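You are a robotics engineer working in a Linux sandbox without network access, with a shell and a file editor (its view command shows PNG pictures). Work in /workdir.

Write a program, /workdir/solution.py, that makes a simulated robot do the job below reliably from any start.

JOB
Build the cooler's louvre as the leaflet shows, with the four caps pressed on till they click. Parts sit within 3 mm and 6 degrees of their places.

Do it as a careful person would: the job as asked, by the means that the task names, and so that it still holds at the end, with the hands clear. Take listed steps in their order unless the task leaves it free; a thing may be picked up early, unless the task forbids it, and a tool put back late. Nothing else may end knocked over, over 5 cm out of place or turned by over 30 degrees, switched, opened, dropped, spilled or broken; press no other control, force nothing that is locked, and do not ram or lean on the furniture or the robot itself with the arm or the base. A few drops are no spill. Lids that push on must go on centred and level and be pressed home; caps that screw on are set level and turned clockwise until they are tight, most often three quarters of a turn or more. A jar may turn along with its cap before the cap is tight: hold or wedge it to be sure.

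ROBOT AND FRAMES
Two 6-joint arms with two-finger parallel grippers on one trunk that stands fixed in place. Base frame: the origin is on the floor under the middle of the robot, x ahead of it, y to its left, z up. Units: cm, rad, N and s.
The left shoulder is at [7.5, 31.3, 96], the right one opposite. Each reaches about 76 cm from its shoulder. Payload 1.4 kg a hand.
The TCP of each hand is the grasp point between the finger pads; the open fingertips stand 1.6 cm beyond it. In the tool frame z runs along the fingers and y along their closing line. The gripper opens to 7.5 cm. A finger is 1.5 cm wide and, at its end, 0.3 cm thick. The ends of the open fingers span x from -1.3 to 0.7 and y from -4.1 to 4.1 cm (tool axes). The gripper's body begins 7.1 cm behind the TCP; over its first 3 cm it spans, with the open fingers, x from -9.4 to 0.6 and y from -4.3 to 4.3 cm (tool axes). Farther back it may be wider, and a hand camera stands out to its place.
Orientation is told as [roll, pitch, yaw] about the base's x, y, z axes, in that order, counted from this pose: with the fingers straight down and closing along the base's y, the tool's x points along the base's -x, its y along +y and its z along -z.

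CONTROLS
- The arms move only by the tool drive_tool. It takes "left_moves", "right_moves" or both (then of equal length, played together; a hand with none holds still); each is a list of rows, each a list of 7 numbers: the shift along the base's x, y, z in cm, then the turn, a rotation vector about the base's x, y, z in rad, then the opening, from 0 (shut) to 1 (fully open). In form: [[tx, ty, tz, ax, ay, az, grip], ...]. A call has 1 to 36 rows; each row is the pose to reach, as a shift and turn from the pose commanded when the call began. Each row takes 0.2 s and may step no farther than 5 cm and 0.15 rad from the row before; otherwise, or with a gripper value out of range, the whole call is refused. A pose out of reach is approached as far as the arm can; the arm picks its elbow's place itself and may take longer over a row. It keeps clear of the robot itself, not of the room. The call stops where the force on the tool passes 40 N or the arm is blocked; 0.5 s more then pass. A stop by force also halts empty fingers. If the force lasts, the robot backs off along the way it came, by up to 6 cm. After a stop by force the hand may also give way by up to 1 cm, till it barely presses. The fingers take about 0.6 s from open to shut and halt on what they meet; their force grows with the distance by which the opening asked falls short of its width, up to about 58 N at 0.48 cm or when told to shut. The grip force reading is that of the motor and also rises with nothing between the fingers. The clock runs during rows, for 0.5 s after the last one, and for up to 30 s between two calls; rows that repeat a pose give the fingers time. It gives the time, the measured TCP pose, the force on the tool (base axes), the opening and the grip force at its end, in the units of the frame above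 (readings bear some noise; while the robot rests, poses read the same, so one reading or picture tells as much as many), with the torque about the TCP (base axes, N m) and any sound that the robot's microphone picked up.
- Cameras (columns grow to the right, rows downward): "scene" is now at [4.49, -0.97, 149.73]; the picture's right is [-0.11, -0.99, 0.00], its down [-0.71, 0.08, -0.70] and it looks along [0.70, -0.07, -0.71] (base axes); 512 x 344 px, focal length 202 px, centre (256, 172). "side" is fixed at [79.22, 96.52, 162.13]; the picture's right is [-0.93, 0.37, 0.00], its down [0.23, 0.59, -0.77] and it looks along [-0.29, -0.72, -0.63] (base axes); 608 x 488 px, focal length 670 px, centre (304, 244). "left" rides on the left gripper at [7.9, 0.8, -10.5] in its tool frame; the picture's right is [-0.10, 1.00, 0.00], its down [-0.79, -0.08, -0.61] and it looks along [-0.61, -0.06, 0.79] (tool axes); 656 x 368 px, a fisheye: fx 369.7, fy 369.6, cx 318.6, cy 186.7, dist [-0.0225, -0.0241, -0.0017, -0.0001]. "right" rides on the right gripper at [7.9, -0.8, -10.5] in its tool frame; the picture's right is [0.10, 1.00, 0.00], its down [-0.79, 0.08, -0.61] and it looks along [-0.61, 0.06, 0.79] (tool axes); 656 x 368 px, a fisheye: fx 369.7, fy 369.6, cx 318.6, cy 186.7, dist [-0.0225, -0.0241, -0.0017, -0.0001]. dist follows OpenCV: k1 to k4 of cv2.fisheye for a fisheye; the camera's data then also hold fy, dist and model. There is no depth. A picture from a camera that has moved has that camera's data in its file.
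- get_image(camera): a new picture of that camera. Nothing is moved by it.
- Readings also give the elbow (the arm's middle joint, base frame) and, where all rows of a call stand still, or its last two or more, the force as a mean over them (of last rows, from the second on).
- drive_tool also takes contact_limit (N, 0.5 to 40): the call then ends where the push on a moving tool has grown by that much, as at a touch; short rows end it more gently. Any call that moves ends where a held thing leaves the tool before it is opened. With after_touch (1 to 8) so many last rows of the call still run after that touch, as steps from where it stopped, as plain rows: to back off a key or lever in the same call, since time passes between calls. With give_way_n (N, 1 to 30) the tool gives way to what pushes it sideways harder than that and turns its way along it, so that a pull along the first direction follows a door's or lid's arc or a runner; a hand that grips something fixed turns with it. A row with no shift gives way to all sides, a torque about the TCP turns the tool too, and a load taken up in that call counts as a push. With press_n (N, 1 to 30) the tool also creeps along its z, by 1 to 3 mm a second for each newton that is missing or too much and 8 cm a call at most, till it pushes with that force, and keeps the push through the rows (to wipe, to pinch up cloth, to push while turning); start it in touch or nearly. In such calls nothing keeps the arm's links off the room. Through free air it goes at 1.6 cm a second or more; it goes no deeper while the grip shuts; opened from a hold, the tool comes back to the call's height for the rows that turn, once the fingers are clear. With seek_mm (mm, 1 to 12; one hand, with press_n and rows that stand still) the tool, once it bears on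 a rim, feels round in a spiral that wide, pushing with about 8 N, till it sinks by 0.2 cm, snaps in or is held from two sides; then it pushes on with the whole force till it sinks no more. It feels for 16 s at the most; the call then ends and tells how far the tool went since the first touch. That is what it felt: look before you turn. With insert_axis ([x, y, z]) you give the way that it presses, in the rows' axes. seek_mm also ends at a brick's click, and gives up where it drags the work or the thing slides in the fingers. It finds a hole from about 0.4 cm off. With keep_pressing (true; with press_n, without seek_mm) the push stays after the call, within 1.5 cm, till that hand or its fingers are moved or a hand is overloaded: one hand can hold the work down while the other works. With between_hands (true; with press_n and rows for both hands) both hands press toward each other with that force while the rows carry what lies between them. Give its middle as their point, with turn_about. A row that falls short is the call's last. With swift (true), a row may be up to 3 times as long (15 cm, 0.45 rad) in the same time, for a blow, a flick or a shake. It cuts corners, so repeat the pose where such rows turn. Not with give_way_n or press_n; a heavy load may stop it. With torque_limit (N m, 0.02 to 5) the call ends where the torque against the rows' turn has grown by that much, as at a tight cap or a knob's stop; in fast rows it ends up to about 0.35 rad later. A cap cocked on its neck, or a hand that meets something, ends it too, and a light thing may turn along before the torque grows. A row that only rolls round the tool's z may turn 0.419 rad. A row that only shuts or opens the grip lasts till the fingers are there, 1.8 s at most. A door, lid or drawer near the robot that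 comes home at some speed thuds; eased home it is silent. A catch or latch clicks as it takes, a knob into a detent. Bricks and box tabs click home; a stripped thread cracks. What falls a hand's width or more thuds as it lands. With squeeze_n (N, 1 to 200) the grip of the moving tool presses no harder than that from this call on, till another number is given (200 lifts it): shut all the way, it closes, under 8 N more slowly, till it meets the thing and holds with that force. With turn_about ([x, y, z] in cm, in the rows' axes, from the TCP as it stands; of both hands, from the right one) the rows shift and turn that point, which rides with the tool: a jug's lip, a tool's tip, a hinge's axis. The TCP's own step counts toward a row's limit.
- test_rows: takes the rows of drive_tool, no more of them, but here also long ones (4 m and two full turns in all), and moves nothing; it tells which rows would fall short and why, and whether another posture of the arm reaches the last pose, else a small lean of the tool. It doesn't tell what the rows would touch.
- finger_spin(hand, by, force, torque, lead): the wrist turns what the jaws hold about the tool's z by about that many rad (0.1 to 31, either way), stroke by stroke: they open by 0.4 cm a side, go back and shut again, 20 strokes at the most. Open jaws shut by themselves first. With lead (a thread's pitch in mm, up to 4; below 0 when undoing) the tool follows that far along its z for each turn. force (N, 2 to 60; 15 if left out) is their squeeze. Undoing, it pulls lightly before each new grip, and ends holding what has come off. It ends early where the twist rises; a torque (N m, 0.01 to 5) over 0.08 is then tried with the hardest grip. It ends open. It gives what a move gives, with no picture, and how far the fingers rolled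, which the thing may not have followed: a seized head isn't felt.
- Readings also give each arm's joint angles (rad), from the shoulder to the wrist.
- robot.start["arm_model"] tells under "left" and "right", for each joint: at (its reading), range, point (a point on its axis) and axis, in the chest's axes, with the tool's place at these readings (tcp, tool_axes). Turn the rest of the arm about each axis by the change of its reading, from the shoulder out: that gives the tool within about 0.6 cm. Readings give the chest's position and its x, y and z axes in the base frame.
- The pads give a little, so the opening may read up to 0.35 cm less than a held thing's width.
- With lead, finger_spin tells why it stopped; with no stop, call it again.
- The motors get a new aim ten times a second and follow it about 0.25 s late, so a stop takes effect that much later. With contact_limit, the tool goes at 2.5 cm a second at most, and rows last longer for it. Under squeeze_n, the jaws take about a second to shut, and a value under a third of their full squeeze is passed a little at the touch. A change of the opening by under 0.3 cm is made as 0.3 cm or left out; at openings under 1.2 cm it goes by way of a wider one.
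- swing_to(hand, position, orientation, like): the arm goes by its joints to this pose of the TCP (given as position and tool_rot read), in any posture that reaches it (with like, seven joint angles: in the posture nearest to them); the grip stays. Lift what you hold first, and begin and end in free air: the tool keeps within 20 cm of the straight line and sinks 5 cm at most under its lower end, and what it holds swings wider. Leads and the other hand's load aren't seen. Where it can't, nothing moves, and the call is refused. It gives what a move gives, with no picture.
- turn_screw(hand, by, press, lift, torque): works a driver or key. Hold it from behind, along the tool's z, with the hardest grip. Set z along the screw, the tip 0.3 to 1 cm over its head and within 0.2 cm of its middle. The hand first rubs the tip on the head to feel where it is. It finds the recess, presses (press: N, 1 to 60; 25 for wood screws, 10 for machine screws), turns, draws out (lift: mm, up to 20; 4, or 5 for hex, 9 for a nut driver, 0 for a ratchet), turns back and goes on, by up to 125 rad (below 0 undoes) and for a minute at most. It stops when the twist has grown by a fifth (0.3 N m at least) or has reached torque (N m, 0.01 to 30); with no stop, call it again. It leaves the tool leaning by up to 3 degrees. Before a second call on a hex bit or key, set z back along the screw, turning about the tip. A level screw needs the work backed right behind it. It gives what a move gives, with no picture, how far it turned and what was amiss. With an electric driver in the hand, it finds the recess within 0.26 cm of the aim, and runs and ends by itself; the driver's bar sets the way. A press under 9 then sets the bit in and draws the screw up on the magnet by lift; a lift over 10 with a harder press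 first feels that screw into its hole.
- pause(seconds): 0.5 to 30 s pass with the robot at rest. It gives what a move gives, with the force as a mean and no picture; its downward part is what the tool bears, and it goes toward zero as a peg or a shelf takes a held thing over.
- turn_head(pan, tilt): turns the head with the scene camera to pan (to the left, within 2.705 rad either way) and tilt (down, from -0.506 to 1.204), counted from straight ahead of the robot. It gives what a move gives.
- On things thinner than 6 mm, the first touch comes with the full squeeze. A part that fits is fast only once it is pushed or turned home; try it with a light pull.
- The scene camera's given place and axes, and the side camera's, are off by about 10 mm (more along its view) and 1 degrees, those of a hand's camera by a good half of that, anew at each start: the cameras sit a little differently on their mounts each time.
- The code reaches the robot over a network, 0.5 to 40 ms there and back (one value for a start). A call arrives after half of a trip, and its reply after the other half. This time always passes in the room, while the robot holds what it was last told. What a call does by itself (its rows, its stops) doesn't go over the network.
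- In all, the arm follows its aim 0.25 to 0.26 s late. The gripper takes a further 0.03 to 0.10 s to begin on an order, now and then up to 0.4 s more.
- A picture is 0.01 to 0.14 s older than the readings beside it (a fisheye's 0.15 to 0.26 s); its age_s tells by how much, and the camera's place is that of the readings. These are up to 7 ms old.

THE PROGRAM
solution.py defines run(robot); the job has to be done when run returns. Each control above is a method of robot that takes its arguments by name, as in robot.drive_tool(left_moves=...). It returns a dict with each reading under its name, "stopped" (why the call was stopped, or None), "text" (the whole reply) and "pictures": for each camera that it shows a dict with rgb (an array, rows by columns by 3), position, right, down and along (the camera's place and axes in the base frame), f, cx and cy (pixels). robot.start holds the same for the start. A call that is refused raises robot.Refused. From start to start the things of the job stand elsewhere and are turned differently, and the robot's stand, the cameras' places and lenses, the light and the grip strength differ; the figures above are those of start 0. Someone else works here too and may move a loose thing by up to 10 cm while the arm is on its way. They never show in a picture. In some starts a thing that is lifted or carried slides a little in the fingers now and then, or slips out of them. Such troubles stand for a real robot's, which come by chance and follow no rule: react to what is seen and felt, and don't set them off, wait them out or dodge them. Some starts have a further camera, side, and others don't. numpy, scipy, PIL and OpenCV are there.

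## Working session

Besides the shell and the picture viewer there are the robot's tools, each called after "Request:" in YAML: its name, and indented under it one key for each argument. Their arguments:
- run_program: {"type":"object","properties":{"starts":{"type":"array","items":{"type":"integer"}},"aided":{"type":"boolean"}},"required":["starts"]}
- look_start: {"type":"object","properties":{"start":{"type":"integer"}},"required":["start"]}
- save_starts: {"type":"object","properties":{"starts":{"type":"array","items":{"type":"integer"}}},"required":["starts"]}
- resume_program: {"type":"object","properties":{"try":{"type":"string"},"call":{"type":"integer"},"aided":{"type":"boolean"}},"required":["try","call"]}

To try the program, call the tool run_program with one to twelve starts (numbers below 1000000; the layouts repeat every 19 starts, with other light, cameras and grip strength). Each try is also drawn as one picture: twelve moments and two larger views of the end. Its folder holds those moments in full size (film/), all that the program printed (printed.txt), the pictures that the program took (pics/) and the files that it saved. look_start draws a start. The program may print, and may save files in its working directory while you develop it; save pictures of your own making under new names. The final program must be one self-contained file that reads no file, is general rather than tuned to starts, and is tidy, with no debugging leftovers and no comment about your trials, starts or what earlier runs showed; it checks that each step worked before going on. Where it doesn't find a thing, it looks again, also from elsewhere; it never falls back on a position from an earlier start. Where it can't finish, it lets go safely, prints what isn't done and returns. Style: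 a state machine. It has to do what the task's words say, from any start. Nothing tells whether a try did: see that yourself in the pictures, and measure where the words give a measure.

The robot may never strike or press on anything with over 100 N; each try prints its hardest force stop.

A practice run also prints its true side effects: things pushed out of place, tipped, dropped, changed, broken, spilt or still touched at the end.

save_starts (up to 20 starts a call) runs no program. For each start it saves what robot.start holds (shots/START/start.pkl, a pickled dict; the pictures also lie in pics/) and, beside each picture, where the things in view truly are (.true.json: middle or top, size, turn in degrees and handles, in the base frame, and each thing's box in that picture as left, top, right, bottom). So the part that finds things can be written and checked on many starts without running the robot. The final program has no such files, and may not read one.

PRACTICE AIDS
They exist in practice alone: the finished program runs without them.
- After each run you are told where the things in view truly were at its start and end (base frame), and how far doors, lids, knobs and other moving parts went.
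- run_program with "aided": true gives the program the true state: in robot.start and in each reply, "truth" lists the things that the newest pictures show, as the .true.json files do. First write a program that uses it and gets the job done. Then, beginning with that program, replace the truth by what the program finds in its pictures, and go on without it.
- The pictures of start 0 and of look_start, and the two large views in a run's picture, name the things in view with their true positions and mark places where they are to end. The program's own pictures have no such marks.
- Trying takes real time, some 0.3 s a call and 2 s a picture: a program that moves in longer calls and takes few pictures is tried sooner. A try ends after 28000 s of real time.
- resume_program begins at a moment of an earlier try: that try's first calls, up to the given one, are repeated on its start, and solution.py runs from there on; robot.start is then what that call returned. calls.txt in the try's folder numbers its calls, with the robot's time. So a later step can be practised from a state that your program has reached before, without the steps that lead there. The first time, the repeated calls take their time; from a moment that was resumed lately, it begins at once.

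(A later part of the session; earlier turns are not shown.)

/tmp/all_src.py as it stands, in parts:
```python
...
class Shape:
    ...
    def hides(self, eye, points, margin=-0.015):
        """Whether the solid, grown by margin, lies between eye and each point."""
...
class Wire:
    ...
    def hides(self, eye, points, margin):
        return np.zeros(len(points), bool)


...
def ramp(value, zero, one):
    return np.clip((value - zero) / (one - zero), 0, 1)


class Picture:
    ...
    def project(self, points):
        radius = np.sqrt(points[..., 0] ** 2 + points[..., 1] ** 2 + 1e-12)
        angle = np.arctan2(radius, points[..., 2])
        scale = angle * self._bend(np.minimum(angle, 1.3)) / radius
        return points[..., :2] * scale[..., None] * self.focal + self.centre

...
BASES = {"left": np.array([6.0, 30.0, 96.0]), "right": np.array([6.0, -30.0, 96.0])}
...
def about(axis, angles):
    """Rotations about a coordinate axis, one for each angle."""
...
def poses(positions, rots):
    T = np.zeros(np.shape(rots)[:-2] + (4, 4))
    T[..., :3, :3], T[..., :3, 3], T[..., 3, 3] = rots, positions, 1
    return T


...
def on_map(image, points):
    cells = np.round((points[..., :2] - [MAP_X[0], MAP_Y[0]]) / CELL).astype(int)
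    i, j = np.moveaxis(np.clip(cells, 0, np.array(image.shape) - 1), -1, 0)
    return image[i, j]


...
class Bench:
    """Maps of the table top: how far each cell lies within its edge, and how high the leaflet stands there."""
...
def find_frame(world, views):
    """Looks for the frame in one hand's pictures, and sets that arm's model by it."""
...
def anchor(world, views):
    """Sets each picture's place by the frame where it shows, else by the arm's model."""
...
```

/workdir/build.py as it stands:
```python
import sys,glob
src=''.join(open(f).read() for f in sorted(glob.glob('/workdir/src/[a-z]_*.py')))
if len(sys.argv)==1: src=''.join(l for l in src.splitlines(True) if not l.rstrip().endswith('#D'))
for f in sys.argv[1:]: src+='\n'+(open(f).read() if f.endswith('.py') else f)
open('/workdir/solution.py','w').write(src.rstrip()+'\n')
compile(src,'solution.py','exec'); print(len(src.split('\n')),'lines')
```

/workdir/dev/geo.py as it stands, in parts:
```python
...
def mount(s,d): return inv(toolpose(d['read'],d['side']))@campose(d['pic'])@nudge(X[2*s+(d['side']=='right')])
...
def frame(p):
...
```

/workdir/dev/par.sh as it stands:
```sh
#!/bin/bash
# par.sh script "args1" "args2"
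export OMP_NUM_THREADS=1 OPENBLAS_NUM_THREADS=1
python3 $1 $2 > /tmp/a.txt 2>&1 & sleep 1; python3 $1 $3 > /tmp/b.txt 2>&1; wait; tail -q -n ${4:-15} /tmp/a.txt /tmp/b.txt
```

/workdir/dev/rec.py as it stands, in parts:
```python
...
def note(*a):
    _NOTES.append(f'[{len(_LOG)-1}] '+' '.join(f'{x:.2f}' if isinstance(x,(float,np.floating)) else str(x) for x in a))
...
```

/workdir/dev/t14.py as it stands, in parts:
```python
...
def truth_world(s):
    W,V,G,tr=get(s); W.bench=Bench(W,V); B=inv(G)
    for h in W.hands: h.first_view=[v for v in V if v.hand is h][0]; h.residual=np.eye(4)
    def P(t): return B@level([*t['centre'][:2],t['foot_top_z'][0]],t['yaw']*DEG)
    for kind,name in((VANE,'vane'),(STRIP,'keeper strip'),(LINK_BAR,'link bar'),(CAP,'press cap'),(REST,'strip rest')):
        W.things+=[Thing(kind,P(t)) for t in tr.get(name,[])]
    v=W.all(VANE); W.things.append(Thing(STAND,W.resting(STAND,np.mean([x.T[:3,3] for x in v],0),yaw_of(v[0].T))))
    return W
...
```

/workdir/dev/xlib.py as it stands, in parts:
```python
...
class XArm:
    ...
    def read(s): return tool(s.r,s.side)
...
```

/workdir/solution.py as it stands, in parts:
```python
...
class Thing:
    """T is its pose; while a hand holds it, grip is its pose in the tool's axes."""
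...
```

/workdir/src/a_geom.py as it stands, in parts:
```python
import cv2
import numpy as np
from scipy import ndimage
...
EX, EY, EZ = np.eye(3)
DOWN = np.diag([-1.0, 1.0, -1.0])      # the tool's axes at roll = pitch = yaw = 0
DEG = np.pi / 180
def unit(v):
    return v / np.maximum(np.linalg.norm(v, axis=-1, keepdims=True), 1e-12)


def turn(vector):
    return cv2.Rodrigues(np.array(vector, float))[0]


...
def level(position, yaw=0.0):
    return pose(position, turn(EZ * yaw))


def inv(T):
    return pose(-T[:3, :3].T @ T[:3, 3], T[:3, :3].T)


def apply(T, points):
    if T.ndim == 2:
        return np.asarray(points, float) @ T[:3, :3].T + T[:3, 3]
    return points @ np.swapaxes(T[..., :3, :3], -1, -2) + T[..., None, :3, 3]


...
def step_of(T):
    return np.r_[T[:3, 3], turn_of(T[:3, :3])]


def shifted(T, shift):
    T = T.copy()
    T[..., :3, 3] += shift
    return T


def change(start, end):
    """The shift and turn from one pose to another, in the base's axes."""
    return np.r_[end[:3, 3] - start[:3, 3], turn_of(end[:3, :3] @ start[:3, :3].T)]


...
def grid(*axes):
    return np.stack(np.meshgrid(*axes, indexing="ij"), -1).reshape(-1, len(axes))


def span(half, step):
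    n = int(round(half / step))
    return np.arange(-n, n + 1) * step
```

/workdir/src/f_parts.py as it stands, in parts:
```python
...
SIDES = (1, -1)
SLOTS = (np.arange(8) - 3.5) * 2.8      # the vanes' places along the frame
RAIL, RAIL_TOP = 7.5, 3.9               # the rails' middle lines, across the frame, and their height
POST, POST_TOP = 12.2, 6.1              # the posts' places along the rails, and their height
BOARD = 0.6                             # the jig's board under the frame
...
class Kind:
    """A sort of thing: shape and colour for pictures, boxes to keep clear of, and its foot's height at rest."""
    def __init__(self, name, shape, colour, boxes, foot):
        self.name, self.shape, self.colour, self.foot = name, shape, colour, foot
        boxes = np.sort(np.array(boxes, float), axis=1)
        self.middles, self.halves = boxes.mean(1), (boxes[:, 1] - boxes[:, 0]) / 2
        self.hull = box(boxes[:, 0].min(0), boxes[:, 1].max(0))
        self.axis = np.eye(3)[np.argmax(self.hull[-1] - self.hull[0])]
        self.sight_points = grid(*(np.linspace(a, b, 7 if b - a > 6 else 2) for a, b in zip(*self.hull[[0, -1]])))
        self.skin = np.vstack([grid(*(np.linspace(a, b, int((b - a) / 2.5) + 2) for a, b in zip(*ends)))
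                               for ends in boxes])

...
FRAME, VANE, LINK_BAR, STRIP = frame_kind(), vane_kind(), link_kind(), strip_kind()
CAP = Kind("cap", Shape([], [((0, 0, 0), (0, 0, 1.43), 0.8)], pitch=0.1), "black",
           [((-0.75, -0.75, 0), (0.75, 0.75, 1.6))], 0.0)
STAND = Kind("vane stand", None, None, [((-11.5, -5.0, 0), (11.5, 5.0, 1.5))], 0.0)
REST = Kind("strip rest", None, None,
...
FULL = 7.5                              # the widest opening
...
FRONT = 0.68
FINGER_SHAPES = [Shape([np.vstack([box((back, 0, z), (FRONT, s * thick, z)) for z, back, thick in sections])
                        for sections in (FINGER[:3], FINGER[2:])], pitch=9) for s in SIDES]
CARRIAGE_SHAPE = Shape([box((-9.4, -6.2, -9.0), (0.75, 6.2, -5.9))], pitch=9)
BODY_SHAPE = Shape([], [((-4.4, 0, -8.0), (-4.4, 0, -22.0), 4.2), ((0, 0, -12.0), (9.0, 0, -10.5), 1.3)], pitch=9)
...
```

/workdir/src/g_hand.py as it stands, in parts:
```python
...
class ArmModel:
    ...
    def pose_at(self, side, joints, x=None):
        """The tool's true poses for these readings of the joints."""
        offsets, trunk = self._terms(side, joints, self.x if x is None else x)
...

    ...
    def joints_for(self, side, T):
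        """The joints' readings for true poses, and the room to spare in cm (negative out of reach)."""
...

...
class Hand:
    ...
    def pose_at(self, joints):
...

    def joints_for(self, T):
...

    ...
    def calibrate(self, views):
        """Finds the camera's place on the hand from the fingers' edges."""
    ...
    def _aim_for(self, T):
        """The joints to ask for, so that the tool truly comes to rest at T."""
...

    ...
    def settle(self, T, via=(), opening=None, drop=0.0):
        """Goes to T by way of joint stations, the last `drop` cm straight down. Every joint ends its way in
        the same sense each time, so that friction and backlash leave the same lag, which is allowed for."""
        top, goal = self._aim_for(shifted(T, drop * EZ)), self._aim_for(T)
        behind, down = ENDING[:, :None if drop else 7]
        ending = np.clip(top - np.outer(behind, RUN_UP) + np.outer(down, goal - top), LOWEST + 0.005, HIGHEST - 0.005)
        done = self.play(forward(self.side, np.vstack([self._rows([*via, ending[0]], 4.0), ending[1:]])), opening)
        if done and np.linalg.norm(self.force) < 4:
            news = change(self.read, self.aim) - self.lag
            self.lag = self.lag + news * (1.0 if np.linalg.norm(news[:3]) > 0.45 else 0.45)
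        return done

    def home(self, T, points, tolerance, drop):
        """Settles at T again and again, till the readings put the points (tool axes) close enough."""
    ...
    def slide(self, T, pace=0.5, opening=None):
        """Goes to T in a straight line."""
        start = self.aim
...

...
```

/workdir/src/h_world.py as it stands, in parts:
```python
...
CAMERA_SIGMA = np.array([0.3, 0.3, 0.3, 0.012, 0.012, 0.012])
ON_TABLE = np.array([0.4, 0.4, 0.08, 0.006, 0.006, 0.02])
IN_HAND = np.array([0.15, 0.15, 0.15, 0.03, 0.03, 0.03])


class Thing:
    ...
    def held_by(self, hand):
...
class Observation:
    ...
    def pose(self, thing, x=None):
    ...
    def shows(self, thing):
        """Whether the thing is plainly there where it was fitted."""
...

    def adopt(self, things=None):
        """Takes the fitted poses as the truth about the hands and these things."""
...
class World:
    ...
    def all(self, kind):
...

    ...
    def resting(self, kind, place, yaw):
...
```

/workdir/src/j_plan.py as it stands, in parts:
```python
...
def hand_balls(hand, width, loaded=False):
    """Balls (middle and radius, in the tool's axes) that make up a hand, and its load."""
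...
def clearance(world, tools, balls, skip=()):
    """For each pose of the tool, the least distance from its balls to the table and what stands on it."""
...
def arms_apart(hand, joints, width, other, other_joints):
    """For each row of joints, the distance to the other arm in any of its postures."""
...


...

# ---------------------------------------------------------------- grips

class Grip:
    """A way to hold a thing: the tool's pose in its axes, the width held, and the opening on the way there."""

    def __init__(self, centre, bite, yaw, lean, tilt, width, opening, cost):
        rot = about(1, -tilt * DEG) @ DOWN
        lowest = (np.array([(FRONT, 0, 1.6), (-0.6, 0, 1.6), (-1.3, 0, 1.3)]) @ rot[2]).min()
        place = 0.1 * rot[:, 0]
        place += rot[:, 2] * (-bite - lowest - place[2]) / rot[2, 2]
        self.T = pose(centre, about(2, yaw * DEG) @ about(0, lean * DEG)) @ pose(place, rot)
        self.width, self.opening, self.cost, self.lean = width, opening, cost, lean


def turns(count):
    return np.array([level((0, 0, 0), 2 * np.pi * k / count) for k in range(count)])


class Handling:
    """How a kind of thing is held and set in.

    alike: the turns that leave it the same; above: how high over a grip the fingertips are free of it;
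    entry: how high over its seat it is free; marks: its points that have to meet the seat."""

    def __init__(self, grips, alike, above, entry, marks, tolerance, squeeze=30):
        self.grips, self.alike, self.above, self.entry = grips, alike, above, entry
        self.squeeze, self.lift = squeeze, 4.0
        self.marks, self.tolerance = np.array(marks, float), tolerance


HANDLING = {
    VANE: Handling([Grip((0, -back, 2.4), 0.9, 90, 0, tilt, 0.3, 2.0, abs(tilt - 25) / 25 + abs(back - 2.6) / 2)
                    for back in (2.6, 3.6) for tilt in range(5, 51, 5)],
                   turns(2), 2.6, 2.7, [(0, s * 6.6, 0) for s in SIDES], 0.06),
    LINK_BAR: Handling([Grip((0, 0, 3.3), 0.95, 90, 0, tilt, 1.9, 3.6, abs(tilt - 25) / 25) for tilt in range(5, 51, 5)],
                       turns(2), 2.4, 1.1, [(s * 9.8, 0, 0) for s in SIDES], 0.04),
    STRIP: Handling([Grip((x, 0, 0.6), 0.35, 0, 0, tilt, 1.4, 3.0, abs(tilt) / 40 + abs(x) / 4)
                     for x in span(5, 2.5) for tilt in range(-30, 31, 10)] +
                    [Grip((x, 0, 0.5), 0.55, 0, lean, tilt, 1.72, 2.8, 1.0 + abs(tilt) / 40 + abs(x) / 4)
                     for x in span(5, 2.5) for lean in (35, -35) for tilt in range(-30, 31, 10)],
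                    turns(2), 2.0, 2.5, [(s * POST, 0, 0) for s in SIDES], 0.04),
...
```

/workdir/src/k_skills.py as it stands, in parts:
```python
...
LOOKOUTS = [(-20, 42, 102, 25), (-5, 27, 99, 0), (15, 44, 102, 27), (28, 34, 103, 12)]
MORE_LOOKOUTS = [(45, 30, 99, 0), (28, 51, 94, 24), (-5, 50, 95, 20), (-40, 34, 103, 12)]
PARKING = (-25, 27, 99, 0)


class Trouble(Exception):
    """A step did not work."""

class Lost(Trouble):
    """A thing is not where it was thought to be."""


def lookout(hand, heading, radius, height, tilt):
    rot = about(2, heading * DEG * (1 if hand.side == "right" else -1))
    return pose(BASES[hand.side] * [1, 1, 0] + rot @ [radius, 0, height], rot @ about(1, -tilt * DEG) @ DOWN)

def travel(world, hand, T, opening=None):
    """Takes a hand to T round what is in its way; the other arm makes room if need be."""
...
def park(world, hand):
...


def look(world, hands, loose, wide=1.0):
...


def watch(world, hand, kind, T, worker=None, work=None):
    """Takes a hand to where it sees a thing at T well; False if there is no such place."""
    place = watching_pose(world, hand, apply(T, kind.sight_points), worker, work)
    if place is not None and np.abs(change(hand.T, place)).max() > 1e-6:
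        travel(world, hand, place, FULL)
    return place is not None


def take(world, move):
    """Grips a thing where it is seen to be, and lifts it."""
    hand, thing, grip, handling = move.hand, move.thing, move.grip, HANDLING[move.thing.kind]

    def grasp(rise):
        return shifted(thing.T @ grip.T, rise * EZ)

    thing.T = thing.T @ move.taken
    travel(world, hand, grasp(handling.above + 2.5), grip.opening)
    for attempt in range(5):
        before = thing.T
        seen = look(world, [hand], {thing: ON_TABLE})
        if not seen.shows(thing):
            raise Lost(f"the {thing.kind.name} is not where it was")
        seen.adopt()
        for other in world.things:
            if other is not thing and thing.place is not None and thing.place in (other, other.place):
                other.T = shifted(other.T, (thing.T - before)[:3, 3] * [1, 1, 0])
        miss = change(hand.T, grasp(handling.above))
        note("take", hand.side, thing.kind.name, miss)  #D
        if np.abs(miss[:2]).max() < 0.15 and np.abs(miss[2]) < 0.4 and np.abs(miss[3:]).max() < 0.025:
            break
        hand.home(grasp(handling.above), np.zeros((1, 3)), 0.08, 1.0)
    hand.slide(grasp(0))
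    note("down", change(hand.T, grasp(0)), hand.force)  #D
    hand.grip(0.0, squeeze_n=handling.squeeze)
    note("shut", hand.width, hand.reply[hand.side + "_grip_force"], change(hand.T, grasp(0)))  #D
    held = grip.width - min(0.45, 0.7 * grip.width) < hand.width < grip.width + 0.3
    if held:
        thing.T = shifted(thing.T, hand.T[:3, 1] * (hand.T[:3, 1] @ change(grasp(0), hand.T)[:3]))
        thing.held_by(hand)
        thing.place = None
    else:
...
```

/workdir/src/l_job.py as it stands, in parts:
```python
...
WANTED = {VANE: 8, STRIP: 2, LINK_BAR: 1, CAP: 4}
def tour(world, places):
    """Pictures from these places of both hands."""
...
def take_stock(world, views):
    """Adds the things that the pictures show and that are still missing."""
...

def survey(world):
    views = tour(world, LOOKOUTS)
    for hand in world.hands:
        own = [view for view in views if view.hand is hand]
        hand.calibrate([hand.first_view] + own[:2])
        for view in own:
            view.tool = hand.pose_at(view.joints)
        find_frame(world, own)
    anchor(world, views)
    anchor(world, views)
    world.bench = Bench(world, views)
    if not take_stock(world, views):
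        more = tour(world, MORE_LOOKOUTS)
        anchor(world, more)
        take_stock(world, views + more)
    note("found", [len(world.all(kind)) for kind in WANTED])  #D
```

```bash
cd /workdir; python3 - <<'E'
s=open('src/j_plan.py').read()
a=s.index("# ---------------------------------------------------------------- grips")
s=s[:a]+'''# ---------------------------------------------------------------- grips

class Grip:
    """A way to hold a thing: T is the tool's pose in its axes, with the fingers' lowest point at `tip`.

    width: the width held; opening: the opening on the way there; release: how high over its seat it is let go."""

    def __init__(self, tip, yaw, lean, tilt, width, opening, cost, release=0.0):
        rot = about(1, -tilt * DEG) @ DOWN
        ends = np.array([(FRONT, 0, 1.6), (-0.6, 0, 1.6), (-1.3, 0, 1.3)]) @ rot.T
        place = [-(rot @ [tilt / 85, 0, 1.6])[0], 0, -ends[:, 2].min()]
        self.T = pose(tip, about(2, yaw * DEG) @ about(0, lean * DEG)) @ pose(place, rot)
        self.width, self.opening, self.cost, self.release, self.lean = width, opening, cost, release, lean


def turns(count):
    return np.array([level((0, 0, 0), 2 * np.pi * k / count) for k in range(count)])


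def leaning_cap_grip(lean, tilt):
    """For a cap at the end of the arm's reach: one fingertip low on its wall, the other finger over its rim."""
    sin, cos = np.sin(abs(lean) * DEG), np.cos(lean * DEG)
    opening = 1.9 * cos + 1.3 * sin + 0.3
    tip = (0, -np.sign(lean) * (1.1 - opening / 2 * cos), 0.3 + opening / 2 * sin)
    return Grip(tip, 0, lean, tilt, 1.6, opening, 3 + (lean / 10) ** 2)


class Handling:
    """How a kind of thing is held and set in.

    alike: the turns that leave it the same; above: how high over a grip the fingertips are free of it;
    entry: how high over its seat it is lined up; drop: how far it comes straight down to there;
    marks: its points that have to meet the seat, within the tolerance."""

    def __init__(self, grips, alike, above, entry, drop, marks, tolerance):
        self.grips, self.alike, self.above, self.entry, self.drop = grips, alike, above, entry, drop
        self.marks, self.tolerance = np.array(marks, float), tolerance


HANDLING = {
    VANE: Handling([Grip((0, -back, 1.5), 90, 0, tilt, 0.3, 2.0, abs(tilt - 25) / 25 + abs(back - 2.6) / 2)
                    for back in (2.6, 3.6) for tilt in range(5, 51, 5)],
                   turns(2), 2.6, 2.7, 1.5, [(0, s * 6.6, 0) for s in SIDES], 0.06),
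    LINK_BAR: Handling([Grip((0, 0.25, 2.4), 90, 0, tilt, 1.9, 3.6, abs(tilt - 25) / 25) for tilt in range(5, 51, 5)],
                       turns(2), 2.4, 1.1, 2.6, [(s * 9.8, 0, 0) for s in SIDES], 0.04),
    STRIP: Handling([Grip((x, 0, 0.25), 0, 0, tilt, 1.4, 3.0, abs(tilt) / 40 + abs(x) / 4, 0.5)
                     for x in span(5.6, 1.4) for tilt in range(-30, 31, 10)] +
                    [Grip((x, np.sign(lean) * 0.32, 0.05), 0, lean, tilt, 1.72, 2.8, 1 + abs(tilt) / 40 + abs(x) / 4, 1.1)
                     for x in span(5.6, 1.4) for lean in (35, -35) for tilt in range(-30, 31, 10)],
                    turns(2), 2.0, 2.5, 1.0, [(s * POST, 0, 0) for s in SIDES], 0.04),
    CAP: Handling([Grip((0, 0, 0.45 + tilt / 250), 0, 0, tilt, 1.6, 3.2, abs(tilt - 20) / 25, 0.6)
                   for tilt in (*range(0, 50, 5), 48, 51, 54)] +
                  [leaning_cap_grip(s * lean, tilt) for s in SIDES for lean in (10, 20, 30) for tilt in range(42, 60, 2)],
                  turns(72), 1.8, 1.5, 1.0, [(0, 0, 0)], 0.035)}


class Place:
    """Where a thing can be set down: one of the frame's seats, or a spot to leave it for a while."""

    def __init__(self, kind, T, seat=False):
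        self.kind, self.T, self.seat = kind, T, seat


def stances(world, hand, kind, T, grips, skip, putting=None):
    """For each grip of a thing at T, to be taken or put there: the cost (inf where it can't be had) and its best turn."""
    alike = HANDLING[kind].alike
    costs = np.full((len(grips), len(alike)), np.inf)
    for grip, cost in zip(grips, costs):
        seating = putting is not None and putting.seat
        if kind is CAP and grip.lean and seating:
            continue
        tools = shifted(T @ alike @ grip.T, seating * grip.release * EZ)
        joints, room = hand.joints_for(tools)
        room = np.minimum(room, hand.joints_for(shifted(tools, 5 * EZ))[1] + 0.3)
        reaching = 2 * ramp(room, 3.0, 0.4) ** 2 + 4 * ramp(room, 0.7, 0.15) + 0.3 * (joints[:, 4:] ** 2).sum(1)
        able = np.nonzero(room > 0.15)[0]
        able = able[::len(able) // 20 + 1]
        if len(able):
            balls = hand_balls(hand, grip.opening if putting is None else grip.width + 0.9)
            free = np.minimum(*(clearance(world, shifted(tools[able], rise * EZ), balls, skip) for rise in (0, 1.5)))
            cost[able] = np.where(free > 0.1, reaching[able] + 2 * ramp(free, 1.0, 0.1) ** 2, np.inf)
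    return costs.min(1), alike[costs.argmin(1)]


class Move:
    """A hand takes a thing, turned by `taken` to suit the arm, with a grip, and carries it to a place."""

    def __init__(self, cost, hand, thing, grip, taken, place):
        self.cost, self.hand, self.thing, self.grip, self.taken, self.place = cost, hand, thing, grip, taken, place


class Planner:
    """Finds the cheapest way to bring one of some things to a place, at once or by way of a spot."""

    def __init__(self, world, shunned):
        self.world, self.shunned, self.known = world, shunned, {}

    def stances(self, hand, what, putting=False):
        """`what` is a thing or a place."""
        key = hand, what, putting
        if key not in self.known:
            grips = HANDLING[what.kind].grips
            self.known[key] = stances(self.world, hand, what.kind, what.T, grips, [what], what if putting else None)
        return self.known[key]

    def direct(self, thing, place):
        grips, moves = HANDLING[thing.kind].grips, []
        for hand in self.world.hands:
            taking, taken = self.stances(hand, thing)
            if np.isfinite(taking).any():
                costs = taking + self.stances(hand, place, True)[0]
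                costs += [grip.cost + 1.5 * self.shunned.count((hand, grip)) for grip in grips]
                n = np.argmin(costs)
                moves.append(Move(costs[n], hand, thing, grips[n], taken[n], place))
        return cheapest(moves)

    def by_way_of(self, things, spots, place):
        """The first of two moves."""
        moves = []
        for spot in spots:
            first = cheapest([self.direct(thing, spot) for thing in things])
            second = first and self.direct(spot, place)
            if second:
                first.cost += second.cost + 2
                moves.append(first)
        return cheapest(moves)


def cheapest(moves):
    return min((move for move in moves if move and np.isfinite(move.cost)), key=lambda move: move.cost, default=None)


def table_spots(world, kind, most=14):
    """Free places on the table between the arms, the roomiest first and well apart."""
    rooms = {}
    for x, y, yaw in grid(np.arange(32, 62, 1.5), span(36, 2), [0] if kind is CAP else np.arange(4) * np.pi / 4):
        T = world.resting(kind, (x, y), yaw)
        points = apply(T, kind.skin)
        room = min(on_map(world.bench.inside, points).min(), on_map(world.bench.leaflet, points).min(),
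                   *(t.kind.distance(apply(inv(t.T), points)).min() for t in world.things if not t.hand))
        if room > 2.0:
            rooms[Place(kind, T)] = min(room, 5.0) - abs(y) / 15 - abs(x - 44) / 15
    spots = []
    for spot in sorted(rooms, key=rooms.get, reverse=True):
        if len(spots) < most and all(np.linalg.norm(step_of(inv(spot.T) @ s.T) * [1, 1, 1, 6, 6, 6]) > 3.5 for s in spots):
            spots.append(spot)
    return spots


# ---------------------------------------------------------------- where to watch from

WATCH_TURNS = np.array([about(2, yaw * DEG) @ about(1, -tilt * DEG) @ about(2, roll * DEG) @ DOWN
                        for yaw, tilt, roll in grid(span(120, 15), np.arange(-20, 71, 10), span(90, 30))])
WATCH_BEARING = unit(np.array([-0.42, 0.0, 1.0]))       # in the tool's axes, between the picture's edge and the fingers


def sharpness(lines, axis, ends):
    """What cameras tell of a thing's place, by their lines of sight: much across its axis, less (ends) along it."""
    across = unit(np.cross(lines, axis))
    along = np.cross(unit(lines), across)
    outer = across[..., None] * across[..., None, :] + ends * along[..., None] * along[..., None, :]
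    return outer / (lines ** 2).sum(-1)[..., None, None]


def watching_pose(world, hand, kind, T, worker=None, work=None):
    """A pose from which a hand's camera sees a thing at T well: across the worker's line of sight,
    and clear of the worker, whose tool will be at the poses `work`."""
    points, other = apply(T, kind.sight_points), world.other(hand)
    middle = points.mean(0)
    busy = worker.joints_for(work)[0] if worker else other.joints
    tools = np.vstack([poses(middle - WATCH_TURNS @ (hand.mount[:3, 3] + distance * WATCH_BEARING), WATCH_TURNS)
                       for distance in (21, 25, 30, 36, 45)] + [hand.T[None]])
    joints, room = hand.joints_for(tools)
    eyes = apply(tools, hand.mount[None, :3, 3])[:, 0]
    worth = ramp(unit(eyes - middle)[:, 2], 0.15, 0.4) * np.exp(-0.1 * (joints[:, 4:] ** 2).sum(1)) * (room > 1.0)
    hiding = [(thing.kind.shape, thing.T) for thing in world.things if thing.kind is FRAME]
    if worker:
        axis = T[:3, :3] @ kind.axis
        told = sharpness(middle - eyes, axis, 0.4) + sharpness(middle - apply(work[0], worker.mount[:3, 3]), axis, 0.04)
        worth /= np.sqrt(np.diagonal(np.linalg.inv(told + 1e-7 * np.eye(3)), axis1=1, axis2=2) @ [1, 1, 0.3])
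        hiding += [(shape, work[0] @ pose(EY * s * worker.width / 2)) for s, shape in zip(SIDES, FINGER_SHAPES)]
        hiding += [(CARRIAGE_SHAPE, work[0]), (BODY_SHAPE, work[0])]
    else:
        worth /= np.linalg.norm(middle - eyes, axis=1)
    worth[-1] *= 1.15
    best, found, balls = 0.0, None, hand_balls(hand, FULL)
    for n in np.argsort(-worth)[:900]:
        if worth[n] <= best:
            break
        seen = apply(inv(tools[n] @ hand.mount), points)
        free = hand.first_view.free(hand.first_view.picture.project(seen)) & (seen[:, 2] > 1)
        for shape, place in hiding:
            free &= ~shape.hides(apply(inv(place), eyes[n]), apply(inv(place), points), 0.0)
        if worth[n] * free.mean() ** 1.5 > best and clearance(world, tools[n:n + 1], balls)[0] > 3 \\
                and arms_apart(hand, joints[n:n + 1], FULL, other, busy)[0] > 8:
            best, found = worth[n] * free.mean() ** 1.5, tools[n]
    return found


'''
open('src/j_plan.py','w').write(s)
s=open('src/f_parts.py').read()
s=s.replace("""        self.axis = np.eye(3)[np.argmax(self.hull[-1] - self.hull[0])]
        self.sight_points = grid(*(np.linspace(a, b, 7 if b - a > 6 else 2) for a, b in zip(*self.hull[[0, -1]])))
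""","""        self.axis = np.eye(3)[np.argmax(self.hull[-1] - self.hull[0])]
        self.sight_points = grid(*(a + (b - a) * np.array([0, 0.04, 0.15, 0.5, 0.85, 0.96, 1] if b - a > 6 else [0, 1])
                                   for a, b in zip(*self.hull[[0, -1]])))
""")
open('src/f_parts.py','w').write(s)

s=open('src/g_hand.py').read()
s=s.replace('''        top, goal = self._aim_for(shifted(T, drop * EZ)), self._aim_for(T)
''','''        top, goal = self._aim_for(shifted(T, drop * EZ)), self._aim_for(T)
        if drop and self.T[2, 3] < T[2, 3] + drop - 0.3:
            via = [top]
''')
open('src/g_hand.py','w').write(s)

s=open('src/k_skills.py').read()
a=s.index("def watch(")
s=s[:a]+'''def watch(world, hand, kind, T, worker=None, work=None):
    """Takes a hand to where it sees a thing at T well; False if there is no such place."""
    place = watching_pose(world, hand, kind, T, worker, work)
    if place is not None and np.abs(change(hand.T, place)).max() > 1e-6:
        travel(world, hand, place, FULL)
    return place is not None


def take(world, move):
    """Grips a thing where it is seen to be, and lifts it."""
    hand, thing, grip, handling = move.hand, move.thing, move.grip, HANDLING[move.thing.kind]

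    def grasp(rise):
        return shifted(thing.T @ grip.T, rise * EZ)

    thing.T = thing.T @ move.taken
    travel(world, hand, grasp(handling.above + 2.5), grip.opening)
    for attempt in range(5):
        before = thing.T
        seen = look(world, [hand], {thing: AT_REST})
        if not seen.shows(thing):
            raise Lost(thing, "is not where it was")
        seen.adopt()
        for other in world.things:
            if other is not thing and isinstance(thing.place, Thing) and thing.place in (other, other.place):
                other.T = shifted(other.T, (thing.T - before)[:3, 3] * [1, 1, 0])
        miss = change(hand.T, grasp(handling.above))
        note("take", hand.side, thing.kind.name, miss)  #D
        if np.abs(miss[:2]).max() < 0.15 and np.abs(miss[2]) < 0.4 and np.abs(miss[3:]).max() < 0.025:
            break
        hand.home(grasp(handling.above), np.zeros((1, 3)), 0.08, 1.0)
    hand.slide(grasp(0))
    note("down", change(hand.T, grasp(0)), hand.force)  #D
    hand.grip(0.0, squeeze_n=SQUEEZE)
    note("shut", hand.width, hand.reply[hand.side + "_grip_force"], change(hand.T, grasp(0)))  #D
    if not grip.width - min(0.45, 0.7 * grip.width) < hand.width < grip.opening - 0.35:
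        hand.grip(grip.opening)
        hand.slide(grasp(handling.above + 2), 0.8)
        raise Trouble(f"the fingers missed the {thing.kind.name}")
    thing.held_by(hand)
    thing.place = None
    centre(thing, grip)
    hand.slide(shifted(hand.T, LIFT * EZ), 0.8)


def centre(thing, grip):
    """Reckons with the fingers' having brought the thing between them into line."""
    middle = thing.kind.hull.mean(0)
    if thing.kind is CAP and thing.hand.width < grip.width + 0.05:
        askew = np.cross(thing.grip[:3, 2], unit(thing.grip[:3, 2] * [1, 0, 1]))
        thing.grip = thing.grip @ pose(middle) @ pose(rot=turn(askew @ thing.grip[:3, :3])) @ pose(-middle)
    thing.grip = shifted(thing.grip, -EY * apply(thing.grip, middle)[1])


def check_hold(hand, thing, least):
    if hand.width < least:
        raise Lost(thing, "slipped out of the fingers")


def behold(world, hands, move):
    """Finds how a held thing sits in the fingers, and where."""
    thing = move.thing
    check_hold(move.hand, thing, move.grip.width - min(0.6, 0.7 * move.grip.width))
    for scale in (1, 4):
        seen = look(world, hands, {thing: (CAP_IN_HAND if thing.kind is CAP and scale == 1 else IN_HAND) * scale}, scale ** 0.3)
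        if seen.shows(thing):
            seen.adopt()
            return
    raise Lost(thing, "does not show in the fingers")


def misses(thing, T):
    marks = HANDLING[thing.kind].marks
    return apply(thing.T, marks) - apply(T, marks)


def bring(world, move):
    """Carries a held thing over its place, with the other hand watching; gives its goal and the hands that see it."""
    hand, thing, place, handling = move.hand, move.thing, move.place, HANDLING[move.thing.kind]
    grip = copy.copy(move.grip)
    grip.T = inv(thing.grip)
    costs, turned = stances(world, hand, thing.kind, place.T, [grip], [], place)
    if not np.isfinite(costs[0]):
        turned = stances(world, hand, thing.kind, place.T, [move.grip], [], place)[1]
    goal, hands, watcher = place.T @ turned[0], [hand], world.other(hand)
    work = np.array([shifted(goal, rise * EZ) @ grip.T for rise in (handling.entry, 0, 4.2, 7)])
    if watch(world, watcher, thing.kind, shifted(goal, handling.entry * EZ), hand, work):
        hands.append(watcher)
    travel(world, hand, work[2])
    behold(world, hands, move)
    return goal, hands


def line_up(world, hands, move, T):
    """Brings a held thing to T, from above, by looking and correcting."""
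    thing, handling = move.thing, HANDLING[move.thing.kind]
    tolerance = handling.tolerance if move.place.seat else 0.2
    for attempt in range(4):
        move.hand.home(T @ inv(thing.grip), apply(thing.grip, handling.marks), tolerance, handling.drop)
        behold(world, hands, move)
        miss = np.abs(misses(thing, T)).max(0)
        note("line", thing.kind.name, step_of(inv(T) @ thing.T), thing.hand.force)  #D
        if miss[:2].max() < tolerance * (1.5 + attempt / 3) and miss[2] < 0.25:
            return


def lower(thing, T):
    """Lowers a held thing to T in short steps; False as soon as it is held up."""
    height = thing.T[2, 3] - T[2, 3]
    while height > 0:
        height = max(0.0, height - 0.95)
        thing.hand.slide(shifted(T, height * EZ) @ inv(thing.grip), 0.25)
        note("lower", height, step_of(inv(T) @ thing.T), thing.hand.force)  #D
        if misses(thing, T)[:, 2].max() > height + 0.4:
            return False
    return True


def set_in(world, hands, move, goal):
    """Lowers a held thing into its place, trying again wherever it is held up."""
    thing, handling = move.thing, HANDLING[move.thing.kind]
    release = shifted(goal, move.place.seat * move.grip.release * EZ)
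    for attempt in range(10):
        aside = 0.03 * max(attempt - 2, 0) * np.array([np.cos(2.4 * attempt), np.sin(2.4 * attempt), 0])
        line_up(world, hands, move, shifted(goal, handling.entry * EZ + aside))
        lowered = lower(thing, shifted(release, aside))
        behold(world, hands, move)
        miss = np.abs(misses(thing, release)).max(0)
        note("IN" if lowered else "HELD UP", step_of(inv(goal) @ thing.T), thing.hand.force)  #D
        if miss[2] < 0.42 and (miss[:2].max() < 0.4 or not move.place.seat):
            return
    raise Trouble(f"the {thing.kind.name} does not go in")


def press_home(hand):
    """Presses down harder and harder till there is a click."""
    for step in range(8):
        hand.press(5.0)
        note("press", 5 * step + 5, hand.T[:3, 3], hand.force, hand.reply["text"].split("\\n")[-1][-30:])  #D
        if "snap" in hand.reply["text"] or "click" in hand.reply["text"]:
            hand.slide(hand.T, 1.0)
            return True
    hand.slide(hand.T, 1.0)
    return False


def let_go(move):
    hand, thing = move.hand, move.thing
    thing.held_by(None)
    hand.grip(max(hand.width, move.grip.width) + 1.2)
    hand.slide(shifted(hand.T, (HANDLING[thing.kind].above + 2.5) * EZ), 0.8)


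def check_place(world, hands, thing, goal):
    """Looks whether a thing that was let go sits at its goal."""
    thing.T = goal
    seen = look(world, hands, {thing: IN_HAND * [1, 1, 2, 1, 1, 1]})
    if not seen.shows(thing):
        raise Lost(thing, "is not where it was put")
    seen.adopt()
    miss = np.abs(misses(thing, goal)).max(0)
    note("LEFT", thing.kind.name, step_of(inv(goal) @ thing.T))  #D
    return miss[:2].max() < 0.45 and miss[2] < 0.3


'''
s=s.replace('''class Lost(Trouble):
    """A thing is not where it was thought to be."""
''','''class Lost(Trouble):
    """A thing is not where it was thought to be."""

    def __init__(self, thing, what):
        super().__init__(f"the {thing.kind.name} {what}")
        self.thing = thing
''')
s=s.replace("PARKING = (-25, 27, 99, 0)\n","PARKING = (-25, 27, 99, 0)\nSQUEEZE, LIFT = 30, 4.0\n")
open('src/k_skills.py','w').write(s)
s=open('src/h_world.py').read()
s=s.replace("ON_TABLE = ","AT_REST = ").replace("IN_HAND = np.array([0.15, 0.15, 0.15, 0.03, 0.03, 0.03])\n","IN_HAND = np.array([0.15, 0.15, 0.15, 0.03, 0.03, 0.03])\nCAP_IN_HAND = np.array([0.15, 0.15, 0.15, 0.012, 0.012, 0.012])\n")
open('src/h_world.py','w').write(s)
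s=open('src/a_geom.py').read()
s=s.replace("import cv2\n","import copy\n\nimport cv2\n",1)
open('src/a_geom.py','w').write(s)

s=open('src/l_job.py').read()
a=s.index("def survey(world)")
s=s[:a]+'''def seats(world):
    """The frame's seats in the leaflet's order; of a kind, those farthest from the parts come first."""
    places = {VANE: [(x, 0, 0.75) for x in SLOTS], LINK_BAR: [(0, 0, 1.75)], STRIP: [(0, s * RAIL, RAIL_TOP) for s in SIDES],
              CAP: grid([-POST, POST], [-RAIL, RAIL], [RAIL_TOP + 1.0])}
    found = []
    for kind, points in places.items():
        source = np.mean([thing.T[:3, 3] for thing in world.all(kind)] + [BASES["right"]], axis=0)
        found += sorted((Place(kind, world.frame.T @ pose(p), True) for p in points),
                        key=lambda place: -np.linalg.norm(place.T[:3, 3] - source))
    return found


class Job:
    """The state machine: each state does its step and returns the next state."""

    def __init__(self, robot):
        self.world = World(robot)
        self.seats, self.shunned = [], []
        self.move = self.goal = self.eyes = None
        self.troubles = 0

    def run(self):
        state = self.survey
        while state:
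            note("STATE", state.__name__)  #D
            try:
                state = state()
            except Trouble as trouble:
                state = self.recover(trouble)

    def empty_seats(self):
        return [seat for seat in self.seats if not any(thing.place is seat for thing in self.world.things)]

    # ------------------------------------------------------------ states

    def survey(self):
        """Finds the frame, the table and the parts."""
        world, views = self.world, []
        for places in (LOOKOUTS, MORE_LOOKOUTS):
            views += tour(world, places)
            for hand in world.hands:
                own = [view for view in views if view.hand is hand]
                if places is LOOKOUTS:
                    hand.calibrate([hand.first_view] + own[:2])
                if not world.bench:
                    for view in own:
                        view.tool = hand.pose_at(view.joints)
                    find_frame(world, own)
            if world.frame:
                anchor(world, views)
                anchor(world, views)
                world.bench = Bench(world, views)
                if take_stock(world, views):
                    break
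        if not world.frame:
            print("The frame was not found.")
            return self.finish
        note("found", [len(world.all(kind)) for kind in WANTED])  #D
        self.seats = seats(world)
        return self.choose

    def search(self):
        """Looks again for the parts that are missing."""
        views = []
        for places in (LOOKOUTS, MORE_LOOKOUTS):
            more = tour(self.world, places)
            anchor(self.world, more)
            views += more
            if take_stock(self.world, views):
                break
        note("found", [len(self.world.all(kind)) for kind in WANTED])  #D
        return self.choose

    def choose(self):
        """Picks the next move: far caps are fetched while the frame is still empty, then the seats are filled in order."""
        world, empty = self.world, self.empty_seats()
        if not empty:
            return self.finish
        planner, seat = Planner(world, self.shunned), empty[0]
        self.move = self.fetch_far_cap(planner) if len(empty) == len(self.seats) else None
        if not self.move:
            filled = self.seats[:self.seats.index(seat)]
            things = [thing for thing in world.all(seat.kind) if thing.place not in filled]
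            if seat.kind is CAP:
                things = [thing for thing in things if thing.place not in self.seats]
            self.move = cheapest(planner.direct(thing, seat) for thing in things)
            if things and (not self.move or self.move.cost > 7):
                spots = [s for s in empty[1:] if s.kind is VANE] if seat.kind is VANE else table_spots(world, seat.kind)
                self.move = cheapest([self.move, planner.by_way_of(things, spots, seat)])
        if not self.move:
            print(f"No {seat.kind.name} that a hand can bring to its seat was found.")
            return self.finish
        m = self.move; note("MOVE", m.thing.kind.name, m.hand.side, m.cost, "lean", m.grip.lean, "tilt", np.degrees(np.arcsin(-m.grip.T[2, 0])), m.thing.T[:2, 3], m.place.T[:2, 3], m.place.seat)  #D
        return self.take

    def fetch_far_cap(self, planner):
        for cap in self.world.all(CAP):
            costs = [grip.cost for grip in HANDLING[CAP].grips]
            if min((planner.stances(hand, cap)[0] + costs).min() for hand in self.world.hands) > 4.5 and cap.place is None:
                move = cheapest(planner.direct(cap, spot) for spot in table_spots(self.world, CAP, 5))
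                if move:
                    return move
        return None

    def take(self):
        take(self.world, self.move)
        return self.carry

    def carry(self):
        self.goal, self.eyes = bring(self.world, self.move)
        return self.set_in

    def set_in(self):
        set_in(self.world, self.eyes, self.move, self.goal)
        return self.press if self.move.place.seat and self.move.thing.kind is CAP else self.release

    def press(self):
        if not press_home(self.move.hand):
            note("NO CLICK")  #D
        return self.release

    def release(self):
        move = self.move
        let_go(move)
        if not check_place(self.world, self.eyes, move.thing, self.goal) and move.place.seat:
            raise Trouble(f"the {move.thing.kind.name} does not sit in its seat")
        move.thing.place = move.place
        if move.place.seat:
            move.thing.T = self.goal
        return self.choose

    def recover(self, trouble):
        """The state to go on with after a step has failed."""
        print(f"Trying again: {trouble}.")
        note("TROUBLE", str(trouble))  #D
        self.troubles += 1
        move = self.move
        if isinstance(trouble, Lost):
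            if trouble.thing.hand:
                trouble.thing.held_by(None)
            move.hand.slide(shifted(move.hand.T, LIFT * EZ), 0.8)
            self.world.things.remove(trouble.thing)
        if self.troubles > 5 or move is None or move.hand.load:
            return self.finish
        self.shunned.append((move.hand, move.grip))
        return self.search if isinstance(trouble, Lost) else self.choose

    def finish(self):
        for hand in self.world.hands:
            if self.world.bench and not hand.load:
                park(self.world, hand)
        left = [seat.kind.name for seat in self.empty_seats()]
        if left or not self.seats:
            print("Not done:", ", ".join(f"{left.count(name)} x {name}" for name in dict.fromkeys(left)) or "everything")
        else:
            print("The louvre is built.")


def run(robot):
    Job(robot).run()
'''
open('src/l_job.py','w').write(s)
E
cat > dev/t24.py <<'E'
"""dry planning through the whole job"""
from t14 import *
for a in sys.argv[1:]:
    s=int(a); W=truth_world(s); t0=time.time(); J=Job.__new__(Job); J.world=W; J.shunned=[]; J.seats=seats(W); out=[]
    for k in range(30):
        if J.choose()!=J.take: break
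        m=J.move; m.thing.T=m.place.T; m.thing.place=m.place
        out.append(f"{m.thing.kind.name[0]}{m.hand.side[0].upper()}{m.cost:.1f}"+(f"/{m.grip.lean}" if m.grip.lean else '')+('' if m.place.seat else f"→{m.place.T[0,3]:.0f},{m.place.T[1,3]:.0f}"))
    print(s,*out,'LEFT',len(J.empty_seats()),round(time.time()-t0),flush=True)
E
cd dev; ./par.sh t24.py "0 1 2 3 4 5 6 7 8" "9 10 11 12 13 14 15 16 17 18" 30
```

```text
No link bar that a hand can bring to its seat was found.
0 cR6.3→41,0 vL2.8 vL1.5 vL1.2 vL1.0 vL0.8 vL0.6 vL0.6 vL0.6 LEFT 7 22
No link bar that a hand can bring to its seat was found.
1 cR9.3/10→40,-10 cL10.4/-20→36,8 vL0.6 vL0.5 vL0.5 vL0.5 vL0.5 vL0.5 vL0.5 vL0.5 LEFT 7 36
No link bar that a hand can bring to its seat was found.
2 vR3.8 vL1.6 vL1.4 vL1.1 vL0.9 vL0.7 vL0.5 vL0.5 LEFT 7 10
No link bar that a hand can bring to its seat was found.
3 vL3.3 vR0.1 vL3.3 vR0.1 vL3.3 vR0.1 vL3.3 vR0.2 vL2.4 vL1.7 vL1.5 vL1.3 LEFT 7 11
No link bar that a hand can bring to its seat was found.
4 vL0.7 vL0.5 vL0.5 vL0.5 vL0.5 vL0.5 vL0.5 vL0.5 LEFT 7 12
No link bar that a hand can bring to its seat was found.
5 vR0.5 vR0.5 vR0.6 vR0.6 vR0.8 vR0.9 vR1.1 vL1.3 LEFT 7 8
No link bar that a hand can bring to its seat was found.
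6 cR15.5/20→41,8 cR8.7→42,16 vL2.7 vR0.2 vL1.7 vL1.4 vL1.0 vL0.8 vL0.5 vL0.5 vL0.5 LEFT 7 27
No link bar that a hand can bring to its seat was found.
7 cR16.7/-30→41,-4 vL4.6 vL1.6 vL1.4 vL1.1 vL0.9 vL0.7 vL0.7 vL0.5 LEFT 7 12
No link bar that a hand can bring to its seat was found.
8 vL1.0 vL0.8 vL0.6 vL0.6 vL0.6 vL0.6 vL0.6 vL0.6 LEFT 7 7
No link bar that a hand can bring to its seat was found.
9 vL0.8 vL0.5 vL0.5 vL0.5 vL0.5 vL0.5 vL0.5 vL0.5 LEFT 7 9
No link bar that a hand can bring to its seat was found.
10 cR19.4/30→41,8 vR1.8 vR1.5 vR2.1 vL1.6 vL1.4 vL1.2 vL1.0 vL0.8 LEFT 7 15
No link bar that a hand can bring to its seat was found.
11 vL2.2 vL1.3 vL1.0 vL0.8 vL0.5 vL0.5 vL0.5 vL0.5 LEFT 7 9
No link bar that a hand can bring to its seat was found.
12 vL1.6 vL1.2 vL0.9 vL0.7 vL0.5 vL0.5 vL0.5 vL0.5 LEFT 7 9
No link bar that a hand can bring to its seat was found.
13 cL7.3→44,-20 vL1.2 vL0.9 vL0.7 vL0.5 vL0.5 vL0.5 vL0.5 vL0.5 LEFT 7 25
No link bar that a hand can bring to its seat was found.
14 vL1.0 vL0.7 vL0.5 vL0.5 vL0.5 vL0.5 vL0.5 vL0.5 LEFT 7 9
No link bar that a hand can bring to its seat was found.
15 vL2.0 vL1.2 vL1.0 vL0.8 vL0.7 vL0.5 vL0.5 vL0.5 LEFT 7 9
No link bar that a hand can bring to its seat was found.
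16 vL3.9 vL1.6 vL1.4 vL1.2 vL1.0 vL0.8 vL0.6 vL0.6 LEFT 7 9
No link bar that a hand can bring to its seat was found.
17 cR6.5→41,10 vL4.2 vL1.6 vL1.3 vL1.0 vL0.8 vL0.6 vL0.5 vL0.5 LEFT 7 16
No link bar that a hand can bring to its seat was found.
18 vR1.0 vR1.5 vR2.2 vL2.5 vL1.6 vL1.3 vL1.1 vL0.9 LEFT 7 8
```

```bash
cd /workdir; sed -i 's/Grip((0, 0.25, 2.4), 90/Grip((0, 0.2, 2.8), 90/' src/j_plan.py; cd dev; ./par.sh t24.py "0 1 2 3 4 5 6 7 8" "9 10 11 12 13 14 15 16 17 18" 30 | sed 's/ vL[0-9.]*//g'
```

```text
0 cR6.3→41,0 lR1.5 kR4.8/-35 kR4.1/-35 cL1.2 cR1.2 cR1.3 cR1.5 LEFT 0 39
1 cR9.3/10→40,-10 cL10.4/-20→36,8 lL1.7 kR5.9/-35 kR2.8 cL0.7 cL0.6 cR1.2 cR0.6 LEFT 0 50
2 vR3.8 lR1.2 kR4.7/-35 kR4.4/-35 cR2.4 cR1.9 cR1.9 cR2.4 LEFT 0 22
3 vR0.1 vR0.1 vR0.1 vR0.2 lR1.0 kR4.3/-35 kR4.5/-35 cR1.4 cR0.6 cR0.8 cR0.9 LEFT 0 23
No cap that a hand can bring to its seat was found.
4 lR1.8 kR5.0/-35 kR2.3 cL0.9 cR1.2 cR1.6 LEFT 1 38
5 vR0.5 vR0.5 vR0.6 vR0.6 vR0.8 vR0.9 vR1.1 lR1.2 kR4.0/35 kR4.4/35 cR0.7 cR0.6 cR0.9 cR1.8 LEFT 0 19
6 cR15.5/20→41,8 cR8.7→42,16 vR0.2 lR1.2 kR4.4/35 kR4.0 cL1.1 cL0.6 cR1.0 cR1.5 LEFT 0 47
No cap that a hand can bring to its seat was found.
7 cR16.7/-30→41,-4 lR1.4 kR4.5/35 kR1.8 cL1.4 cR1.1 cR1.2 LEFT 1 19
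8 lR1.7 kR5.0/-35 kR4.1/-35 cL0.9 cR1.2 cR1.2 cR1.6 LEFT 0 17
9 lR1.7 kR5.1/-35 kR3.0 cL1.2 cR1.4 cR1.1 cR1.1 LEFT 0 19
10 cR19.4/30→41,8 vR1.8 vR1.5 vR2.1 lR1.2 kR4.3/-35 kR3.9/-35 cL1.6 cL0.6 cR1.0 cR0.6 LEFT 0 26
No cap that a hand can bring to its seat was found.
11 lR1.5 kR5.1/35 kR4.3/-35 cL1.0 cR1.1 cR1.4 LEFT 1 18
12 lR1.2 kR4.2/-35 kR1.9 cL1.7 cR1.0 cR1.2 cR2.1 LEFT 0 21
13 cL7.3→44,-20 lR1.7 kR4.9/-35 kR2.4 cL1.0 cL0.6 cR1.2 cR0.6 LEFT 0 40
14 lL1.2 kR4.5/-35 kR1.6 cL0.9 cR1.1 cR0.9 cR1.5 LEFT 0 19
15 lR1.5 kR4.8/-35 kR2.1 cL1.2 cR1.1 cR1.2 cR1.4 LEFT 0 20
16 lR1.2 kR4.7/-35 kR2.4 cL1.5 cR1.2 cR1.3 cR1.6 LEFT 0 20
No cap that a hand can bring to its seat was found.
17 cR6.5→41,10 lR1.6 kR4.8/-35 kR4.1/-35 cL1.2 cR1.1 cR1.8 LEFT 1 33
No cap that a hand can bring to its seat was found.
18 vR1.0 vR1.5 vR2.2 lR1.0 kR4.3/-35 kR3.1 cR1.5 cR0.7 cR0.9 LEFT 1 21
```

```bash
cd /workdir; python3 - <<'E'
s=open('src/f_parts.py').read()
s=s.replace('''STAND = Kind(''','''LOUVRE = Kind("louvre", None, None, [((-13.4, -8.2, 0), (13.4, 8.2, 5.2))], BOARD)
STAND = Kind(''')
open('src/f_parts.py','w').write(s)
s=open('src/l_job.py').read()
a=s.index("    def fetch_far_cap"); b=s.index("    def take(self)")
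s=s[:a]+'''    def fetch_far_cap(self, planner):
        """A move for a cap that would be hard to take once the frame is filled."""
        world, later = self.world, copy.copy(self.world)
        later.things = world.things + [Thing(LOUVRE, world.frame.T)]
        grips = [grip for grip in HANDLING[CAP].grips if not grip.lean]
        for cap in world.all(CAP):
            costs = (stances(later, hand, CAP, cap.T, grips, [cap])[0] + [g.cost for g in grips] for hand in world.hands)
            if cap.place is None and not any(cost.min() < 4.5 for cost in costs):
                move = cheapest(planner.direct(cap, spot) for spot in table_spots(world, CAP, 5))
                if move:
                    return move
        return None

'''+s[b:]
open('src/l_job.py','w').write(s)
E
python3 build.py dev/rec.py; cat > dev/keep.sh <<'E'
#!/bin/bash
# keeps the solution beside the newest runs
n=$(ls /workdir/runs | grep -o '^[0-9]*' | sort | tail -1); cp /workdir/solution.py /workdir/runs/sol_$n.py; echo $n
E
chmod +x dev/keep.sh
```

```text
1967 lines
```

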